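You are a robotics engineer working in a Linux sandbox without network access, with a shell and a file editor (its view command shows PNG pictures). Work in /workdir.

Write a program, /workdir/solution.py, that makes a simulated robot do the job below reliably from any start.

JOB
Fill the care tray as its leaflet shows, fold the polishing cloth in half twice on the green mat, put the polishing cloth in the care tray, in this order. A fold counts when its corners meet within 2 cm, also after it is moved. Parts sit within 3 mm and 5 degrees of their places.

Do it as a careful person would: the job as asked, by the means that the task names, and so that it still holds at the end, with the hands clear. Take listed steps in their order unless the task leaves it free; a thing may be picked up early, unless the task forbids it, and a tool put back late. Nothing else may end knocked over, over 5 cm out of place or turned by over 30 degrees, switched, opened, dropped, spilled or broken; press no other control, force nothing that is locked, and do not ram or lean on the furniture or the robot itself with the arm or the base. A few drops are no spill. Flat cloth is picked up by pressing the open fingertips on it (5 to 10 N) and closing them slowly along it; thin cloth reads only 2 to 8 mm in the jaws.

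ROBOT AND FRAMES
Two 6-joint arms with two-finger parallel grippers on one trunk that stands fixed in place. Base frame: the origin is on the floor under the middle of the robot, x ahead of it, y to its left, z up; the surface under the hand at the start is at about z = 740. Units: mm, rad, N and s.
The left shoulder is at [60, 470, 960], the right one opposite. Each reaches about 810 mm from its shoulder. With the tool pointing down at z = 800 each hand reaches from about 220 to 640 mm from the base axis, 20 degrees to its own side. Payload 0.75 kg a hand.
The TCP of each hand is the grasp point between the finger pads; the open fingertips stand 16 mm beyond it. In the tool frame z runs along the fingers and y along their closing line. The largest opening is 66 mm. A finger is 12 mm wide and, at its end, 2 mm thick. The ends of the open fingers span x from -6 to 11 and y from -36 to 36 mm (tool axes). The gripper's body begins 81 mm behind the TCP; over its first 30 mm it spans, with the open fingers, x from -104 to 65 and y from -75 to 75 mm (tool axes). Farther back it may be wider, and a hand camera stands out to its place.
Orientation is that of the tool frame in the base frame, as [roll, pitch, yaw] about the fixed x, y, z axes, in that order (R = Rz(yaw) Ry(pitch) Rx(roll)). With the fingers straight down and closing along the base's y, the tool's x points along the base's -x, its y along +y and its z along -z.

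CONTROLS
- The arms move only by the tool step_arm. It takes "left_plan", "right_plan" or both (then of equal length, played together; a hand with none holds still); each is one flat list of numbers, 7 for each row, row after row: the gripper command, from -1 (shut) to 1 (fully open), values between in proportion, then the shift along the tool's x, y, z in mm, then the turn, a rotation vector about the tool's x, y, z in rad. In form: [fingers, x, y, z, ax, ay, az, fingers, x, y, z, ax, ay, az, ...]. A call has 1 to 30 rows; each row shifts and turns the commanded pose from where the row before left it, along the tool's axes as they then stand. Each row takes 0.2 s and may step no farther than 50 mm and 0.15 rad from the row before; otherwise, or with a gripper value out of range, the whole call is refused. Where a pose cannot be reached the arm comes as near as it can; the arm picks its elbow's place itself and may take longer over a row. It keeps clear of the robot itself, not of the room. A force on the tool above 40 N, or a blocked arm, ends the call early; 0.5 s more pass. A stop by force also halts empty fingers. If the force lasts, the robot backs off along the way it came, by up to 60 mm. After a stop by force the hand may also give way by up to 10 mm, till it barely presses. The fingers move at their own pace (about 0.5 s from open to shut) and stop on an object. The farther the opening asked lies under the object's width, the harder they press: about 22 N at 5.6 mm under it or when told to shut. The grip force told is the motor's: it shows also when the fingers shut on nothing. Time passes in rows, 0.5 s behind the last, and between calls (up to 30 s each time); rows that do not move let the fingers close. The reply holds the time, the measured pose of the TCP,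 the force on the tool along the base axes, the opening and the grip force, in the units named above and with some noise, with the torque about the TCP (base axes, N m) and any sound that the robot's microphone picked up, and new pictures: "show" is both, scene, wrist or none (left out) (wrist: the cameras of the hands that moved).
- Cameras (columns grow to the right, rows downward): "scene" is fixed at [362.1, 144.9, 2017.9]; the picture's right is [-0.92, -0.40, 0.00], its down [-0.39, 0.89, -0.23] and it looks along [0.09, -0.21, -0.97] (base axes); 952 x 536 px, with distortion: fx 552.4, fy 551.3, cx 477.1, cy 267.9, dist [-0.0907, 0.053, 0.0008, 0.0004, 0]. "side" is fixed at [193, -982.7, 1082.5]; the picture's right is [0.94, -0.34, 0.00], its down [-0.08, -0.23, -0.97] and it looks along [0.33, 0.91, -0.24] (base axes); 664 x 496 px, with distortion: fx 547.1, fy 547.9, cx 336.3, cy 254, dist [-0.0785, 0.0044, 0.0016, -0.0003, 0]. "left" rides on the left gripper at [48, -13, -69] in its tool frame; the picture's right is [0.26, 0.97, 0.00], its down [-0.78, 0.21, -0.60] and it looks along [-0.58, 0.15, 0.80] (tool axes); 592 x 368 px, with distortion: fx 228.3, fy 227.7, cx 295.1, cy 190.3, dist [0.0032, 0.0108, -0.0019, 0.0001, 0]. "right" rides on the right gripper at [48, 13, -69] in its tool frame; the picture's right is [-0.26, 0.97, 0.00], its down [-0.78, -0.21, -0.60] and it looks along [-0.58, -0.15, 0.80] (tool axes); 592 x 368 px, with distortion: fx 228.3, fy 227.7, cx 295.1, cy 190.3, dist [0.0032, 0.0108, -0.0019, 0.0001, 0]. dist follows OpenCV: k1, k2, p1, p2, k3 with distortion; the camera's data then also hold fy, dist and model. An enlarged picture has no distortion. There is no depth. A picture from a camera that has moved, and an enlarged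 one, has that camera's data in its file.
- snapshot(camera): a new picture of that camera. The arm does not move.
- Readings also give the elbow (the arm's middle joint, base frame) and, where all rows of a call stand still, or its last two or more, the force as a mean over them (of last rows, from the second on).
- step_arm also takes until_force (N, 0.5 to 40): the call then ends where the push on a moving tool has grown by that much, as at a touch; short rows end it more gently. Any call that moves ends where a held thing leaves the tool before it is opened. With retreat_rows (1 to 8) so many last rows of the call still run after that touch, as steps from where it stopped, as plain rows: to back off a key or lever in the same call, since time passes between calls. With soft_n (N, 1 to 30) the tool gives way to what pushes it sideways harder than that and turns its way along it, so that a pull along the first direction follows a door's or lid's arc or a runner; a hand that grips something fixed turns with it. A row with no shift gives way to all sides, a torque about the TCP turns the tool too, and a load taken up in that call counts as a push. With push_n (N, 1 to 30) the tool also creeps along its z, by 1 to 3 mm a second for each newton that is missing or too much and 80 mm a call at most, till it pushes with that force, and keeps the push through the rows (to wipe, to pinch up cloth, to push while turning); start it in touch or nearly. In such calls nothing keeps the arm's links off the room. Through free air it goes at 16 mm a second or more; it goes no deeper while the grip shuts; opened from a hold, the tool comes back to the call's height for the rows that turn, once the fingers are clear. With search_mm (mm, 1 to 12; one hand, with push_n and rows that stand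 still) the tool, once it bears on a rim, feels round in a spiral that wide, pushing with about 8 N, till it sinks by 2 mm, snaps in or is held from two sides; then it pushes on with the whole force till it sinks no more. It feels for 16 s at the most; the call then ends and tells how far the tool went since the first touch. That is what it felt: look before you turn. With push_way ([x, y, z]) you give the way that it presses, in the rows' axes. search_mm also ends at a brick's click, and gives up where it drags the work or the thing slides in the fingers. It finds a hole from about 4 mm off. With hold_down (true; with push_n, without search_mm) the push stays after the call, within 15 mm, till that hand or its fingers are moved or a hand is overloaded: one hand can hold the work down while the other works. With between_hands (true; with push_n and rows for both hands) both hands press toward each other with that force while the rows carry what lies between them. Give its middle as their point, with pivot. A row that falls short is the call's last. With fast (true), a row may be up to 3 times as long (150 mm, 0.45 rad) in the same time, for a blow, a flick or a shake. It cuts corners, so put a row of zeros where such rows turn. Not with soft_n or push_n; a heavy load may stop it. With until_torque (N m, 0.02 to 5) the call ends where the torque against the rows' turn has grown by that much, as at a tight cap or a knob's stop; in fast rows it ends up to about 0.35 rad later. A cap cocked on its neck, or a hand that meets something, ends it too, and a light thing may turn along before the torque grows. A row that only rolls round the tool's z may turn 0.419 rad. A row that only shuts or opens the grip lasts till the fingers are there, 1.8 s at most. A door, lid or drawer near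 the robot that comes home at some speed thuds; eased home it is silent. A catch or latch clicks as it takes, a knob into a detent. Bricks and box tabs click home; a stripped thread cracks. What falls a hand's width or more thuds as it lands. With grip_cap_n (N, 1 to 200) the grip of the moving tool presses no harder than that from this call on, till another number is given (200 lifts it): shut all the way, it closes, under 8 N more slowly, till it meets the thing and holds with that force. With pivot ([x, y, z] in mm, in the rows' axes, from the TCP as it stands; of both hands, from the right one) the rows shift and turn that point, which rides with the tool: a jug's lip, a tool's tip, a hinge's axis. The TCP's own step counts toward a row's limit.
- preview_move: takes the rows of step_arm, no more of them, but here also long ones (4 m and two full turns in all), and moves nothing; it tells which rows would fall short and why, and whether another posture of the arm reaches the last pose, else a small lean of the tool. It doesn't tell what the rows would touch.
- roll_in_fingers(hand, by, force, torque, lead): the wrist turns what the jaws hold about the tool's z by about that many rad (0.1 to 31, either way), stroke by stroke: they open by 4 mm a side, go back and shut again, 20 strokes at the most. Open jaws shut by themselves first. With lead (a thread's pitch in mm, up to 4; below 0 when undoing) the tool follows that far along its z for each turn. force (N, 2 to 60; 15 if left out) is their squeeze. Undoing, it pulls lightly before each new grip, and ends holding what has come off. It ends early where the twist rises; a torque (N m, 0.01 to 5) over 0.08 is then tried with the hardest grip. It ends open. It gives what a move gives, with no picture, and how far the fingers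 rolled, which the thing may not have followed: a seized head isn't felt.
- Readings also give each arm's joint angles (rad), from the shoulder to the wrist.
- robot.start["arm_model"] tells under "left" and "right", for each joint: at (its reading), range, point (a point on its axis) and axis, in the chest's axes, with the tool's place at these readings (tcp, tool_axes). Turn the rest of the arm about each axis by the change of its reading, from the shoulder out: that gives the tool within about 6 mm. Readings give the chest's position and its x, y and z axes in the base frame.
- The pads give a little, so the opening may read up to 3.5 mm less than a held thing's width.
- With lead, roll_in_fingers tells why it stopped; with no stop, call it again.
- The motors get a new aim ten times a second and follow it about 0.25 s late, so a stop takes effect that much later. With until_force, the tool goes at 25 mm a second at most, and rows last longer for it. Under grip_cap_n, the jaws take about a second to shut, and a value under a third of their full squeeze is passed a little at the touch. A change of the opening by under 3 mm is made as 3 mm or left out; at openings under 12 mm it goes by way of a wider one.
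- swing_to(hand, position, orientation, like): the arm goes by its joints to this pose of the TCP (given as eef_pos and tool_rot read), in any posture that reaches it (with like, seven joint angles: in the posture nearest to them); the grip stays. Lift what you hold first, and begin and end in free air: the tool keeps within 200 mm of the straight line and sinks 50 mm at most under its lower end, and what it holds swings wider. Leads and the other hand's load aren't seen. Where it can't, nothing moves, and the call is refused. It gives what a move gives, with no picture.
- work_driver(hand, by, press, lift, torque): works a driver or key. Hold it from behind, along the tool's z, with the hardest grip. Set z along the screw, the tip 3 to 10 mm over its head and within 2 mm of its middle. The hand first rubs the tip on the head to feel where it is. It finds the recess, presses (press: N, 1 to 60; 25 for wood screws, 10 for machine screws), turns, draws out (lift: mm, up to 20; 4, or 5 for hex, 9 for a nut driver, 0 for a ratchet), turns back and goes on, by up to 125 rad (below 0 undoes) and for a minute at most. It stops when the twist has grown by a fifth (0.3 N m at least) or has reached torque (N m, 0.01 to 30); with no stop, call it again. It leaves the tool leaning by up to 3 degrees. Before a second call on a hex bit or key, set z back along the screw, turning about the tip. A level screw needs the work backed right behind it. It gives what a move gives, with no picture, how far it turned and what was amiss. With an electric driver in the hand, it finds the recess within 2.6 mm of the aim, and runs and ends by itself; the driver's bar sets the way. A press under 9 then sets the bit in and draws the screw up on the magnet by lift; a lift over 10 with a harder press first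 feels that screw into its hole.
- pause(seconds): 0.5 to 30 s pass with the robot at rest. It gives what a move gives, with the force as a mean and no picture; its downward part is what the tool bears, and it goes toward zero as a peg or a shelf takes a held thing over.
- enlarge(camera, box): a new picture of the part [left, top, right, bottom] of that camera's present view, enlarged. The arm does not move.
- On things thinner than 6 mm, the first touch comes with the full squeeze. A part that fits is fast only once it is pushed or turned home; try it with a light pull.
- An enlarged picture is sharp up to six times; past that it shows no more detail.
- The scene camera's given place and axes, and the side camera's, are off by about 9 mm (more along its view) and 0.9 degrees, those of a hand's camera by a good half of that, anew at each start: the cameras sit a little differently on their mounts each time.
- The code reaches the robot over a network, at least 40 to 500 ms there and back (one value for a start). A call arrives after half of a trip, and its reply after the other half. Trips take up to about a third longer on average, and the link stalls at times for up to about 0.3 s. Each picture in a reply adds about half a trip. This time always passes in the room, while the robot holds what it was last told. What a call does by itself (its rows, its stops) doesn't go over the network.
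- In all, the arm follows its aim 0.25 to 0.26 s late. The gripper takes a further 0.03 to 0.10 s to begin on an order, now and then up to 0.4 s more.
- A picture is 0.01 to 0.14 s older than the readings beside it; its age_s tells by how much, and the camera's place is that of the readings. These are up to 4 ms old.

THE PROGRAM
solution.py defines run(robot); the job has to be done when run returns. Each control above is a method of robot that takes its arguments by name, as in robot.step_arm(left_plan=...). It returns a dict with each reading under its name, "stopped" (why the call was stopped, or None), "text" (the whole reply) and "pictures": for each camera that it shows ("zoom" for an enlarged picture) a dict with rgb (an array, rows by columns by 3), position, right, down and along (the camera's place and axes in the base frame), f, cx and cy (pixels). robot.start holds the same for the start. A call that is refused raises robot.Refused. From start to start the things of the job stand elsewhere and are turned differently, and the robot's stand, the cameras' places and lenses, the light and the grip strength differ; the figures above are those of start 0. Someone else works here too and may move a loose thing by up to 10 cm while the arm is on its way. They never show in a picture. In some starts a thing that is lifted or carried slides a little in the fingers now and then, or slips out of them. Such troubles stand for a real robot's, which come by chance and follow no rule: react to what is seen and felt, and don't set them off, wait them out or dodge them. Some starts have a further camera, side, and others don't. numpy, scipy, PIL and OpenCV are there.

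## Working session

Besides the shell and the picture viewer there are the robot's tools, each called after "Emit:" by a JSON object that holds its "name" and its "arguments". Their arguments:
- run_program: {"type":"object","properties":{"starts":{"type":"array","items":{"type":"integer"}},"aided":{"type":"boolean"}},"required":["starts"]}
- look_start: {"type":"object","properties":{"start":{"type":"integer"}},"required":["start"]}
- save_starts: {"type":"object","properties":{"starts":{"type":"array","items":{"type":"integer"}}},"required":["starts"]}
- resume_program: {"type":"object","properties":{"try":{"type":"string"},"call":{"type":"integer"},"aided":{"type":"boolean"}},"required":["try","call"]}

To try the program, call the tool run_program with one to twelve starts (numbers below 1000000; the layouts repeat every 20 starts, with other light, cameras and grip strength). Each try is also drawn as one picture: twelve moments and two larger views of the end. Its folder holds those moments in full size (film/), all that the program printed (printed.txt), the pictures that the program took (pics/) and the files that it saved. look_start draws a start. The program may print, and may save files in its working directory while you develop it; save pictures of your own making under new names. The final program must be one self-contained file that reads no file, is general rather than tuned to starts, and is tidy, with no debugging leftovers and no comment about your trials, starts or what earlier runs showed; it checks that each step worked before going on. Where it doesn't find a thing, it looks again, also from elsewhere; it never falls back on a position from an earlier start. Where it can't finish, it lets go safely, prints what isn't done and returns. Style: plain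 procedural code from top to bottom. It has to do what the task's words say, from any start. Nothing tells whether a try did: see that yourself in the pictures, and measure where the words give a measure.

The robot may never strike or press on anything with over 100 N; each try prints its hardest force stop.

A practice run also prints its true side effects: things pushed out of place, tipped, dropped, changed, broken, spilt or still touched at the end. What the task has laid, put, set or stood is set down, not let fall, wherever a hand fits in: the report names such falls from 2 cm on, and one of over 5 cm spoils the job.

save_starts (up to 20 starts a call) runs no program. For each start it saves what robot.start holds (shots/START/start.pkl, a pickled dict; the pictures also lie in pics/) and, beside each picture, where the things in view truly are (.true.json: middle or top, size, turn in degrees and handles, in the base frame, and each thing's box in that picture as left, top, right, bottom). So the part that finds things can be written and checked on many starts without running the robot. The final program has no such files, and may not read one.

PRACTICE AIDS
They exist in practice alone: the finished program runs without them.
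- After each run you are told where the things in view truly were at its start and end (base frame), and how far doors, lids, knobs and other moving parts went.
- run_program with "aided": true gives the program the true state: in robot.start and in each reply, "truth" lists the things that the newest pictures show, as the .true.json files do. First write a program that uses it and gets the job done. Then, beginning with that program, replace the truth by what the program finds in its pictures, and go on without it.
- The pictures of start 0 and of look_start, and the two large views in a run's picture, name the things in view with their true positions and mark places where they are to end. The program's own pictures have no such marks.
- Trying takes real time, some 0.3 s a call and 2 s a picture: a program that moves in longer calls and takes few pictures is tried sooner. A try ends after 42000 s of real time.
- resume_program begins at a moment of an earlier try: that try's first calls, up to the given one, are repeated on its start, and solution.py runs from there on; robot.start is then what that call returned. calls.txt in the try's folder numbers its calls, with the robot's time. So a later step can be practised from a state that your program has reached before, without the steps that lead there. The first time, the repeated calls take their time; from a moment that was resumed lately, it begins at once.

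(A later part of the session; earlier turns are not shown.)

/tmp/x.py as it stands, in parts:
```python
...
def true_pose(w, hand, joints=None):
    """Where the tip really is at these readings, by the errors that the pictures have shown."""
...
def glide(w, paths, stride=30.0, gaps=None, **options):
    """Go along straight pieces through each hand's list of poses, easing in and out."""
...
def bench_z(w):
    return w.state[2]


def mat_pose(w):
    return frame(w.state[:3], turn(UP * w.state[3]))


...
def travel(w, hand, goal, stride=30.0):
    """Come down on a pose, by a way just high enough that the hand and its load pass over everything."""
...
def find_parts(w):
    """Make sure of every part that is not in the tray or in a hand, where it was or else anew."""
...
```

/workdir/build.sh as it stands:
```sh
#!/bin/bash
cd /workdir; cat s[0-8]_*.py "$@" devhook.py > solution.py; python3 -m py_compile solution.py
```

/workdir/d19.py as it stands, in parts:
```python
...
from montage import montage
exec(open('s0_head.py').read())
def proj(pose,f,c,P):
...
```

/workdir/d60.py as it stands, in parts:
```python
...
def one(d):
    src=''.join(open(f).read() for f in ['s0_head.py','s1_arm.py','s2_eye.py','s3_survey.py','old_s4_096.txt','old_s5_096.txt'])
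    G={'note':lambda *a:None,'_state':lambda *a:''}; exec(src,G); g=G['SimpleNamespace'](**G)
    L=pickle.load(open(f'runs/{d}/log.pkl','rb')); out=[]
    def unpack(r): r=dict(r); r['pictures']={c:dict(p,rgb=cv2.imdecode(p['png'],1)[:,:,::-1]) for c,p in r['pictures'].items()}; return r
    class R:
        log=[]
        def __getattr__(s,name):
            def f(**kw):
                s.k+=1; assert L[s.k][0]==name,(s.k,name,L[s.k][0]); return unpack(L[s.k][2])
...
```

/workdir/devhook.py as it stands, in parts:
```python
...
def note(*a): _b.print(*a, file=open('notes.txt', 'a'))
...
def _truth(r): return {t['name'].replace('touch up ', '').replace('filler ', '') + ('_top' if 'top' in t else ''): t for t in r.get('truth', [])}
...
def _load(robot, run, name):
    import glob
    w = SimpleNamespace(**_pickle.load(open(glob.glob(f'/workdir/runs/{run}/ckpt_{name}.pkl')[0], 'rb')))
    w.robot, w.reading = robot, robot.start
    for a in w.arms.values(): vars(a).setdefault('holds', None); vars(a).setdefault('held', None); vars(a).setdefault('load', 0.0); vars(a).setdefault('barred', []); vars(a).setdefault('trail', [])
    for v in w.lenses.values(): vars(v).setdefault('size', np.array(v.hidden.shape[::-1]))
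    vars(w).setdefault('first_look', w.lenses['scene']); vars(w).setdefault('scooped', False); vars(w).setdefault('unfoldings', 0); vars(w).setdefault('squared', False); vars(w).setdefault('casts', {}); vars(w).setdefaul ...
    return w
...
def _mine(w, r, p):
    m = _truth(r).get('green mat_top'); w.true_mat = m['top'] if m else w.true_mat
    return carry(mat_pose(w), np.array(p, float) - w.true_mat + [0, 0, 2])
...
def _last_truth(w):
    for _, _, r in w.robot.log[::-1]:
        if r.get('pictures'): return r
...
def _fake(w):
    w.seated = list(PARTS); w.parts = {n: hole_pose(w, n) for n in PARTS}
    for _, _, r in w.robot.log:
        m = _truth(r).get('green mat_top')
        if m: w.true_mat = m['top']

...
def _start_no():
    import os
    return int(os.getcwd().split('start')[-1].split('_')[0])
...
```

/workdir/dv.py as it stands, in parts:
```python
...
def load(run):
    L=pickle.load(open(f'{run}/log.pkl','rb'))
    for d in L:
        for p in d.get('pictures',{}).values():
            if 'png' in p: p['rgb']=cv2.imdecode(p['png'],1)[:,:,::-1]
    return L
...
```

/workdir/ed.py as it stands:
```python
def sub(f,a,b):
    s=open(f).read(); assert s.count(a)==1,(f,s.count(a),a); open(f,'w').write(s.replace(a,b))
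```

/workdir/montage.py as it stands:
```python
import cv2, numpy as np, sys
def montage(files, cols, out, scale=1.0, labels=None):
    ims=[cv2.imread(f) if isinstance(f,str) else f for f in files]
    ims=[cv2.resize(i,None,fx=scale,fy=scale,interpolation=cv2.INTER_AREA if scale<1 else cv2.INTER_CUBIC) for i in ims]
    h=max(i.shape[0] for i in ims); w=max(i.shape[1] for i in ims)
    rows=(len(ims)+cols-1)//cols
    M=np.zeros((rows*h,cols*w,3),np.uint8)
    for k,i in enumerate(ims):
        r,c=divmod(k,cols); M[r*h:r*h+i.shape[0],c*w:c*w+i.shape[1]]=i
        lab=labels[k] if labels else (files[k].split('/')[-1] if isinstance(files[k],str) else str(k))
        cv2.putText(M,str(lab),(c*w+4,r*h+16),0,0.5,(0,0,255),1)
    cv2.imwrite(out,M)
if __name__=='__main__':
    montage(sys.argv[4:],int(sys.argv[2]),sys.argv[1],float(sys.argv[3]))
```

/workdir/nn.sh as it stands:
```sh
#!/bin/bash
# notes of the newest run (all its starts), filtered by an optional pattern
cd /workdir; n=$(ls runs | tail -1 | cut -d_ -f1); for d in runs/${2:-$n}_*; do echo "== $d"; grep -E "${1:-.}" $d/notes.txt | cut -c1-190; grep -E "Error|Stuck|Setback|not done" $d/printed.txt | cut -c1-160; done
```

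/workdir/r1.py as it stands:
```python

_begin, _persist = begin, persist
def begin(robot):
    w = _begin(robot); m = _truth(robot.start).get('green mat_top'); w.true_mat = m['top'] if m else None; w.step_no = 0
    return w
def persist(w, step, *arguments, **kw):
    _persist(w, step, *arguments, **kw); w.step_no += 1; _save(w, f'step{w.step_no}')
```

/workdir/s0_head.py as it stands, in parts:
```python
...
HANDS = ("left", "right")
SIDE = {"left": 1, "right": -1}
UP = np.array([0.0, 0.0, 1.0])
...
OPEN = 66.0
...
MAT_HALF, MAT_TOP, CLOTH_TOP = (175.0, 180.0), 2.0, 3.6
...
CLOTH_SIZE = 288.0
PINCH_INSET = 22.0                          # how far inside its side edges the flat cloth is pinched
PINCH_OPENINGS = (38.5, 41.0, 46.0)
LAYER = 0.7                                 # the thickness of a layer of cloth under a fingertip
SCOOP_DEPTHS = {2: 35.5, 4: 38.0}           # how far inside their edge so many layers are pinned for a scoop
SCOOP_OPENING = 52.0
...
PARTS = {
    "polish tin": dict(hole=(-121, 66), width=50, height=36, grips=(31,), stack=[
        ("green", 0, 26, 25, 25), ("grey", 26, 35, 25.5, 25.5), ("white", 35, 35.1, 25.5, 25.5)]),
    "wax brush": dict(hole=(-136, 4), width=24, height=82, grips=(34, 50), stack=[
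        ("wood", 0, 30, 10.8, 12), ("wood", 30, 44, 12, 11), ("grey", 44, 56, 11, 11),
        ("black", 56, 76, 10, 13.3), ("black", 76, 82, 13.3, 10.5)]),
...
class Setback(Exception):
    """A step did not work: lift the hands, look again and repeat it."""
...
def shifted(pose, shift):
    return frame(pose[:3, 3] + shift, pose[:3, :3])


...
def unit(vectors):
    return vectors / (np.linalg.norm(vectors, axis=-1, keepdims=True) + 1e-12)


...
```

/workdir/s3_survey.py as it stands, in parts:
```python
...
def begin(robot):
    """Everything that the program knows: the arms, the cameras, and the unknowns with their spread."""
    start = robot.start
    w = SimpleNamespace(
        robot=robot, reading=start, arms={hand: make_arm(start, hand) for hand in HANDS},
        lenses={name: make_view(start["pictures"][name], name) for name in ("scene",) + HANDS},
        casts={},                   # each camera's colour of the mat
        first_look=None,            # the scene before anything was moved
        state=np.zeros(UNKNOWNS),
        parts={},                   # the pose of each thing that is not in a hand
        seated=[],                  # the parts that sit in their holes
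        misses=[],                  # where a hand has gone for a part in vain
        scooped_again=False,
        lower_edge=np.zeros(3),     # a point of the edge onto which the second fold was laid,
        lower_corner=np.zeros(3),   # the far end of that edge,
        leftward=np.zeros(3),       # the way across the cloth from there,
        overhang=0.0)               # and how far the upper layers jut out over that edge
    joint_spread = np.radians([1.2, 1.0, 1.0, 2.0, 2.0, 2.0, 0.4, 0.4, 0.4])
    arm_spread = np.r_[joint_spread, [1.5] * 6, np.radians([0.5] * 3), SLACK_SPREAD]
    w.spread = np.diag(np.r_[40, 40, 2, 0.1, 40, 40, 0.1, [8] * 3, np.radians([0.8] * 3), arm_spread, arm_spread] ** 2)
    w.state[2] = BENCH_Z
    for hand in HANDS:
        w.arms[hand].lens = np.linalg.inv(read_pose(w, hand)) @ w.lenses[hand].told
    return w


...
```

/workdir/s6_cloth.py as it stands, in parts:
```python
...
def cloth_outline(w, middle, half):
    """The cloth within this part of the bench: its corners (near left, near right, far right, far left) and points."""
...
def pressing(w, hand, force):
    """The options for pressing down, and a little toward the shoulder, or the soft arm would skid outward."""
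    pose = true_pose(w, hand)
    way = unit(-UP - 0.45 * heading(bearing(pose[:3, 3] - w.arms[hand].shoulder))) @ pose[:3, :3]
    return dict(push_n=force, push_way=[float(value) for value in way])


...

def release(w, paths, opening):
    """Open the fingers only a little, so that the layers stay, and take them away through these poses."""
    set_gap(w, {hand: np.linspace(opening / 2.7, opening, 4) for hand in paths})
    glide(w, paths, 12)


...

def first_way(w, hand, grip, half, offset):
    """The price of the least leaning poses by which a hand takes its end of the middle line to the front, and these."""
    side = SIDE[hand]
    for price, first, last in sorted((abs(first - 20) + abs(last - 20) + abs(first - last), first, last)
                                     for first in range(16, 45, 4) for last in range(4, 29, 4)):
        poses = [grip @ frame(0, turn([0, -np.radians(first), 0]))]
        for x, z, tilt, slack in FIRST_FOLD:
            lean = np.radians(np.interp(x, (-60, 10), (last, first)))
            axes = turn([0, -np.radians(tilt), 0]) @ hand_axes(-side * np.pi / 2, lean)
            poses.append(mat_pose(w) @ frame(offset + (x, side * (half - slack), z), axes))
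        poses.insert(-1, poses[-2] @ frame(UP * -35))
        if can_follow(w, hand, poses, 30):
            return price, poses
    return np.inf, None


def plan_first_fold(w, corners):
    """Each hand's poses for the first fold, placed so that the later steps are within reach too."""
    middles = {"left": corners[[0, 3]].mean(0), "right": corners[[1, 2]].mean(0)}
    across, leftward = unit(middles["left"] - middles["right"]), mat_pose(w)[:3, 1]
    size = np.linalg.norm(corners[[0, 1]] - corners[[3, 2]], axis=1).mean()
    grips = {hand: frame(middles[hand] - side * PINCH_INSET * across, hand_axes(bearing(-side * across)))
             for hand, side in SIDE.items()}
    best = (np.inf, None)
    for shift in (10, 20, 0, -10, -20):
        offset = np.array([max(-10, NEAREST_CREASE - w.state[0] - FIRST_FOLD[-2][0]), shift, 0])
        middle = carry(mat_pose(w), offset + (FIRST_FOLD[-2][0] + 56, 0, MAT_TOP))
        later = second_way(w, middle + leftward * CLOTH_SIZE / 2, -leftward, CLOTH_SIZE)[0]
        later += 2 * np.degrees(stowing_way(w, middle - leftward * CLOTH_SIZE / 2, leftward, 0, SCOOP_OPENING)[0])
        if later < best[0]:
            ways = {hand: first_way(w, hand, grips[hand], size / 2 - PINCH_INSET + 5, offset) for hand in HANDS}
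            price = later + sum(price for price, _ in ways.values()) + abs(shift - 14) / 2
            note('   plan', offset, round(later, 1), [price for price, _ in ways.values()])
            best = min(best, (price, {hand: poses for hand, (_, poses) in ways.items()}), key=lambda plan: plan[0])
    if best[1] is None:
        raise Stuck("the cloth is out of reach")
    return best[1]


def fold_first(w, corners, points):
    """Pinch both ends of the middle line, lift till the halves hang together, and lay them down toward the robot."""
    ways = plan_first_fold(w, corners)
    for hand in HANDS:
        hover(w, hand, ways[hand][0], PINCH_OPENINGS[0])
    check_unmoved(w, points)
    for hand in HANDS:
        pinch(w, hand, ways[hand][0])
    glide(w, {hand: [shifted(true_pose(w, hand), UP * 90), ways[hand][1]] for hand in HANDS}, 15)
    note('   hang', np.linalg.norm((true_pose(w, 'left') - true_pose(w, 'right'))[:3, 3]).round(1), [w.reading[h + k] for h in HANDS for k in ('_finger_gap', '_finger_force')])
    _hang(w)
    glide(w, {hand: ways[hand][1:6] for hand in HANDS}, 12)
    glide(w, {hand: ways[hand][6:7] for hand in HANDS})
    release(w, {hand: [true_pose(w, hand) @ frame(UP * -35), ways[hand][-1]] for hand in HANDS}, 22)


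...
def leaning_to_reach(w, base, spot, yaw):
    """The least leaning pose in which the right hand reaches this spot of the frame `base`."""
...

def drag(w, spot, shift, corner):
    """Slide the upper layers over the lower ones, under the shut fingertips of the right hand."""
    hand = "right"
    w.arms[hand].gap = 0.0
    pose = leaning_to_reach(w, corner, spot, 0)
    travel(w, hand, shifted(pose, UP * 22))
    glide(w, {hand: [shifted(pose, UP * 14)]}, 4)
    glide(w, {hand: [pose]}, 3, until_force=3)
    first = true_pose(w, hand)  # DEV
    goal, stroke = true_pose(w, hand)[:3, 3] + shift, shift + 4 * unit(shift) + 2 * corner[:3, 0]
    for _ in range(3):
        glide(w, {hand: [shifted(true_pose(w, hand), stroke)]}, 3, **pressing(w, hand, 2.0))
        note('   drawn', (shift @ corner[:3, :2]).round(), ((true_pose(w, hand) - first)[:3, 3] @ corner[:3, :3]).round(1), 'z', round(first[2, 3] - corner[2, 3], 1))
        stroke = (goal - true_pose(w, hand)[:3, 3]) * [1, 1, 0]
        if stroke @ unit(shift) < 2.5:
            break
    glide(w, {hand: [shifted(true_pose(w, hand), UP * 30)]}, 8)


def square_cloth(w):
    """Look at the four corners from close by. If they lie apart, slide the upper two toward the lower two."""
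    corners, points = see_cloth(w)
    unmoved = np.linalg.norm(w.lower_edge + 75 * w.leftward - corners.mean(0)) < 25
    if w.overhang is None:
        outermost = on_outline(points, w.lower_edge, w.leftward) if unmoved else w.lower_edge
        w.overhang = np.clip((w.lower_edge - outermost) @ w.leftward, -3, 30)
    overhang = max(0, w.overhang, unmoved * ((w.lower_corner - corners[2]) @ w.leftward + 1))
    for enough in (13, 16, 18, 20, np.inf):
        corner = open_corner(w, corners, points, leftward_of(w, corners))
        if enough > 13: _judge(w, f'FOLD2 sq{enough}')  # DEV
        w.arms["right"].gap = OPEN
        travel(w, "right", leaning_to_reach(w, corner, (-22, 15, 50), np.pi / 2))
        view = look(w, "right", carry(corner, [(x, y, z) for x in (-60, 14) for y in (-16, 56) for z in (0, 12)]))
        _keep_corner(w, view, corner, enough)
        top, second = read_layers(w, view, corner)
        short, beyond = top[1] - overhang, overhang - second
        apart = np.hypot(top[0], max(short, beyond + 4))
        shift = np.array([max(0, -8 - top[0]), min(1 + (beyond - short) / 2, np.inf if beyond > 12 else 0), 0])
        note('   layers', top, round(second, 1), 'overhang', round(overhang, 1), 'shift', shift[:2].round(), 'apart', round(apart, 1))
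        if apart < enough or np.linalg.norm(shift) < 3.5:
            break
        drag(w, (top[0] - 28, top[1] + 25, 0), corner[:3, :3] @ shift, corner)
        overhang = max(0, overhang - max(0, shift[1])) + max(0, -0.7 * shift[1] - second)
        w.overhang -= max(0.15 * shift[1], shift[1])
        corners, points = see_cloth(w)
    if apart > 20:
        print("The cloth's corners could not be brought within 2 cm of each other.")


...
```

Emit:
{"name": "run_program", "arguments": {"starts": [622,623,624,625], "aided": true}}

```text
start 622: the program ran to its end; ended at 590 s after 213 calls; force stops 0; side effects: none; picture: runs/129_start622/film.png
truly, at the start (base frame, mm): polish tin middle [659.0, 257.0, 758.0], turned -84.0 degrees; oil bottle middle [431.0, 317.0, 784.0], turned -110.0 degrees; wax brush middle [576.0, 201.0, 781.0], turned 81.0 degrees; beech touch up pen middle [500.0, 220.0, 792.0], turned -90.0 degrees; white touch up pen middle [500.0, 300.0, 792.0], turned -90.0 degrees; beech filler stick middle [585.0, 294.0, 770.0], turned -67.0 degrees; white filler stick middle [360.0, 213.0, 770.0], turned 85.0 degrees; polishing cloth middle [479.0, -26.0, 745.0], its own corners [[321.0, 93.0, 743.0], [353.0, -183.0, 743.0], [636.0, -136.0, 743.0], [608.0, 118.0, 743.0]], 94% lying open; green mat top [470.0, -15.0, 742.0], turned -90.0 degrees; care tray top [526.0, -320.0, 744.0], turned -90.0 degrees; care tray middle [470.0, -320.0, 755.0], turned -90.0 degrees; care kit leaflet middle [800.0, -23.0, 873.0], turned -86.0 degrees
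truly, at the end (base frame, mm): polish tin middle [659.0, 257.0, 758.0], turned -84.0 degrees; oil bottle middle [431.0, 317.0, 784.0], turned -110.0 degrees; wax brush middle [576.0, 201.0, 781.0], turned 81.0 degrees; beech touch up pen middle [500.0, 220.0, 792.0], turned -90.0 degrees; white touch up pen middle [500.0, 300.0, 792.0], turned -90.0 degrees; beech filler stick middle [585.0, 294.0, 770.0], turned -67.0 degrees; white filler stick middle [360.0, 213.0, 770.0], turned 85.0 degrees; polishing cloth middle [384.0, 4.0, 747.0], its own corners [[451.0, 147.0, 743.0], [436.0, -140.0, 743.0], [430.0, -141.0, 744.0], [432.0, 146.0, 746.0]], 47% lying open; green mat top [470.0, -15.0, 742.0], turned -90.0 degrees; care tray top [526.0, -320.0, 744.0], turned -90.0 degrees; riser side middle [365.0, -630.0, 780.0], turned 90.0 degrees; riser divider middle [435.0, -630.0, 780.0], turned 90.0 degrees; riser side middle [505.0, -630.0, 780.0], turned 90.0 degrees; care tray middle [470.0, -320.0, 755.0], turned -90.0 degrees; small drawer box middle [570.0, 580.0, 762.0], turned -90.0 degrees
cpu 29.0

start 623: the program ran to its end; ended at 488 s after 168 calls; force stops 0; side effects: none; picture: runs/129_start623/film.png
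truly, at the start (base frame, mm): polish tin middle [368.0, 330.0, 758.0], turned -145.0 degrees; oil bottle middle [591.0, 291.0, 784.0], turned 178.0 degrees; wax brush middle [396.0, 414.0, 781.0], turned 82.0 degrees; beech touch up pen middle [500.0, 270.0, 792.0], turned -90.0 degrees; white touch up pen middle [500.0, 350.0, 792.0], turned -90.0 degrees; beech filler stick middle [425.0, 257.0, 770.0], turned -60.0 degrees; white filler stick middle [314.0, 255.0, 770.0], turned 44.0 degrees; polishing cloth middle [479.0, 44.0, 744.0], its own corners [[339.0, 185.0, 743.0], [331.0, -93.0, 743.0], [618.0, -87.0, 743.0], [627.0, 168.0, 743.0]], 94% lying open; green mat top [470.0, 35.0, 742.0], turned -90.0 degrees; care tray top [526.0, -270.0, 744.0], turned -90.0 degrees; care tray middle [470.0, -270.0, 755.0], turned -90.0 degrees
truly, at the end (base frame, mm): polish tin middle [368.0, 330.0, 758.0], turned -145.0 degrees; oil bottle middle [591.0, 291.0, 784.0], turned 178.0 degrees; wax brush middle [396.0, 414.0, 781.0], turned 82.0 degrees; beech touch up pen middle [500.0, 270.0, 792.0], turned -90.0 degrees; white touch up pen middle [500.0, 350.0, 792.0], turned -90.0 degrees; beech filler stick middle [425.0, 257.0, 770.0], turned -60.0 degrees; white filler stick middle [314.0, 255.0, 770.0], turned 44.0 degrees; polishing cloth middle [469.0, 41.0, 745.0], its own corners [[348.0, 189.0, 743.0], [354.0, -99.0, 743.0], [587.0, -103.0, 743.0], [580.0, 180.0, 743.0]], 84% lying open; green mat top [470.0, 35.0, 742.0], turned -90.0 degrees; care tray top [526.0, -270.0, 744.0], turned -90.0 degrees; riser side middle [365.0, -580.0, 780.0], turned 90.0 degrees; riser divider middle [435.0, -580.0, 780.0], turned 90.0 degrees; riser side middle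 [505.0, -580.0, 780.0], turned 90.0 degrees; small drawer box middle [570.0, 630.0, 762.0], turned -90.0 degrees; care tray middle [470.0, -270.0, 755.0], turned -90.0 degrees
Traceback (most recent call last):
  File "solution.py", line 2221, in run
    try: _run(lg)
         ~~~~^^^^
  File "solution.py", line 2194, in run
    persist(w, change_cloth, fold_first, "flat", "folded once")
    ~~~~~~~^^^^^^^^^^^^^^^^^^^^^^^^^^^^^^^^^^^^^^^^^^^^^^^^^^^^
  File "solution.py", line 2167, in persist
    _persist(w, step, *arguments, **kw); w.step_no += 1; _save(w, f'step{w.step_no}')
    ~~~~~~~~^^^^^^^^^^^^^^^^^^^^^^^^^^^
  File "solution.py", line 2125, in persist
    return step(w, *arguments)
  File "solution.py", line 2107, in change_cloth
    work(w, corners, points)
    ~~~~^^^^^^^^^^^^^^^^^^^^
  File "solution.py", line 1932, in fold_first
    ways = plan_first_fold(w, corners)
  File "solution.py", line 1926, in plan_first_fold
    raise Stuck("the cloth is out of reach")
<run_path>.Stuck: the cloth is out of reach
cpu 27.4

start 624: the program ran to its end; ended at 597 s after 205 calls; force stops 0; side effects: none; picture: runs/129_start624/film.png
truly, at the start (base frame, mm): polish tin middle [411.0, 280.0, 758.0], turned -16.0 degrees; oil bottle middle [305.0, 204.0, 784.0], turned 141.0 degrees; wax brush middle [626.0, 303.0, 781.0], turned -102.0 degrees; beech touch up pen middle [500.0, 220.0, 792.0], turned -90.0 degrees; white touch up pen middle [500.0, 300.0, 792.0], turned -90.0 degrees; beech filler stick middle [534.0, 290.0, 770.0], turned -53.0 degrees; white filler stick middle [345.0, 358.0, 770.0], turned 68.0 degrees; polishing cloth middle [478.0, -18.0, 744.0], its own corners [[334.0, 118.0, 743.0], [335.0, -160.0, 743.0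], [621.0, -145.0, 743.0], [622.0, 111.0, 743.0]], 94% lying open; green mat top [470.0, -15.0, 742.0], turned -90.0 degrees; care tray top [526.0, -320.0, 744.0], turned -90.0 degrees; care tray middle [470.0, -320.0, 755.0], turned -90.0 degrees; small drawer box middle [570.0, 580.0, 762.0], turned -90.0 degrees
truly, at the end (base frame, mm): polish tin middle [411.0, 280.0, 758.0], turned -16.0 degrees; oil bottle middle [305.0, 204.0, 784.0], turned 141.0 degrees; wax brush middle [626.0, 303.0, 781.0], turned -102.0 degrees; beech touch up pen middle [500.0, 220.0, 792.0], turned -90.0 degrees; white touch up pen middle [500.0, 300.0, 792.0], turned -90.0 degrees; beech filler stick middle [534.0, 290.0, 770.0], turned -53.0 degrees; white filler stick middle [345.0, 358.0, 770.0], turned 68.0 degrees; polishing cloth middle [389.0, -14.0, 746.0], its own corners [[442.0, 132.0, 743.0], [451.0, -155.0, 744.0], [449.0, -158.0, 745.0], [449.0, 130.0, 743.0]], 48% lying open; green mat top [470.0, -15.0, 742.0], turned -90.0 degrees; care tray top [526.0, -320.0, 744.0], turned -90.0 degrees; riser side middle [365.0, -630.0, 780.0], turned 90.0 degrees; riser divider middle [435.0, -630.0, 780.0], turned 90.0 degrees; riser side middle [505.0, -630.0, 780.0], turned 90.0 degrees; care tray middle [470.0, -320.0, 755.0], turned -90.0 degrees; small drawer box middle [570.0, 580.0, 762.0], turned -90.0 degrees
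cpu 36.9

start 625: the program ran to its end; ended at 309 s after 125 calls; force stops 0; side effects: none; picture: runs/129_start625/film.png
truly, at the start (base frame, mm): polish tin middle [612.0, 318.0, 758.0], turned -7.0 degrees; oil bottle middle [294.0, 393.0, 784.0], turned -30.0 degrees; wax brush middle [376.0, 254.0, 781.0], turned -67.0 degrees; beech touch up pen middle [450.0, 220.0, 792.0], turned -90.0 degrees; white touch up pen middle [450.0, 300.0, 792.0], turned -90.0 degrees; beech filler stick middle [528.0, 281.0, 770.0], turned -44.0 degrees; white filler stick middle [427.0, 367.0, 770.0], turned -178.0 degrees; polishing cloth middle [425.0, -5.0, 744.0], its own corners [[283.0, 133.0, 743.0], [280.0, -144.0, 743.0], [566.0, -134.0, 743.0], [571.0, 121.0, 743.0]], 93% lying open; green mat top [420.0, -15.0, 742.0], turned -90.0 degrees; care tray top [476.0, -320.0, 744.0], turned -90.0 degrees; care tray middle [420.0, -320.0, 755.0], turned -90.0 degrees
truly, at the end (base frame, mm): polish tin middle [612.0, 318.0, 758.0], turned -7.0 degrees; oil bottle middle [294.0, 393.0, 784.0], turned -30.0 degrees; wax brush middle [376.0, 254.0, 781.0], turned -67.0 degrees; beech touch up pen middle [450.0, 220.0, 792.0], turned -90.0 degrees; white touch up pen middle [450.0, 300.0, 792.0], turned -90.0 degrees; beech filler stick middle [528.0, 281.0, 770.0], turned -44.0 degrees; white filler stick middle [427.0, 367.0, 770.0], turned -178.0 degrees; polishing cloth middle [421.0, -6.0, 745.0], its own corners [[309.0, 147.0, 743.0], [286.0, -141.0, 743.0], [544.0, -153.0, 743.0], [549.0, 132.0, 743.0]], 89% lying open; green mat top [420.0, -15.0, 742.0], turned -90.0 degrees; care tray top [476.0, -320.0, 744.0], turned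 -90.0 degrees; riser side middle [315.0, -630.0, 780.0], turned 90.0 degrees; riser divider middle [385.0, -630.0, 780.0], turned 90.0 degrees; riser side middle [455.0, -630.0, 780.0], turned 90.0 degrees; small drawer box middle [520.0, 580.0, 762.0], turned -90.0 degrees; care tray middle [420.0, -320.0, 755.0], turned -90.0 degrees; riser back middle [615.0, -710.0, 780.0], turned -90.0 degrees
Traceback (most recent call last):
  File "solution.py", line 2221, in run
    try: _run(lg)
         ~~~~^^^^
  File "solution.py", line 2184, in run
    ways = plan_first_fold(w, corners)
  File "solution.py", line 1926, in plan_first_fold
    raise Stuck("the cloth is out of reach")
<run_path>.Stuck: the cloth is out of reach
cpu 25.7
```

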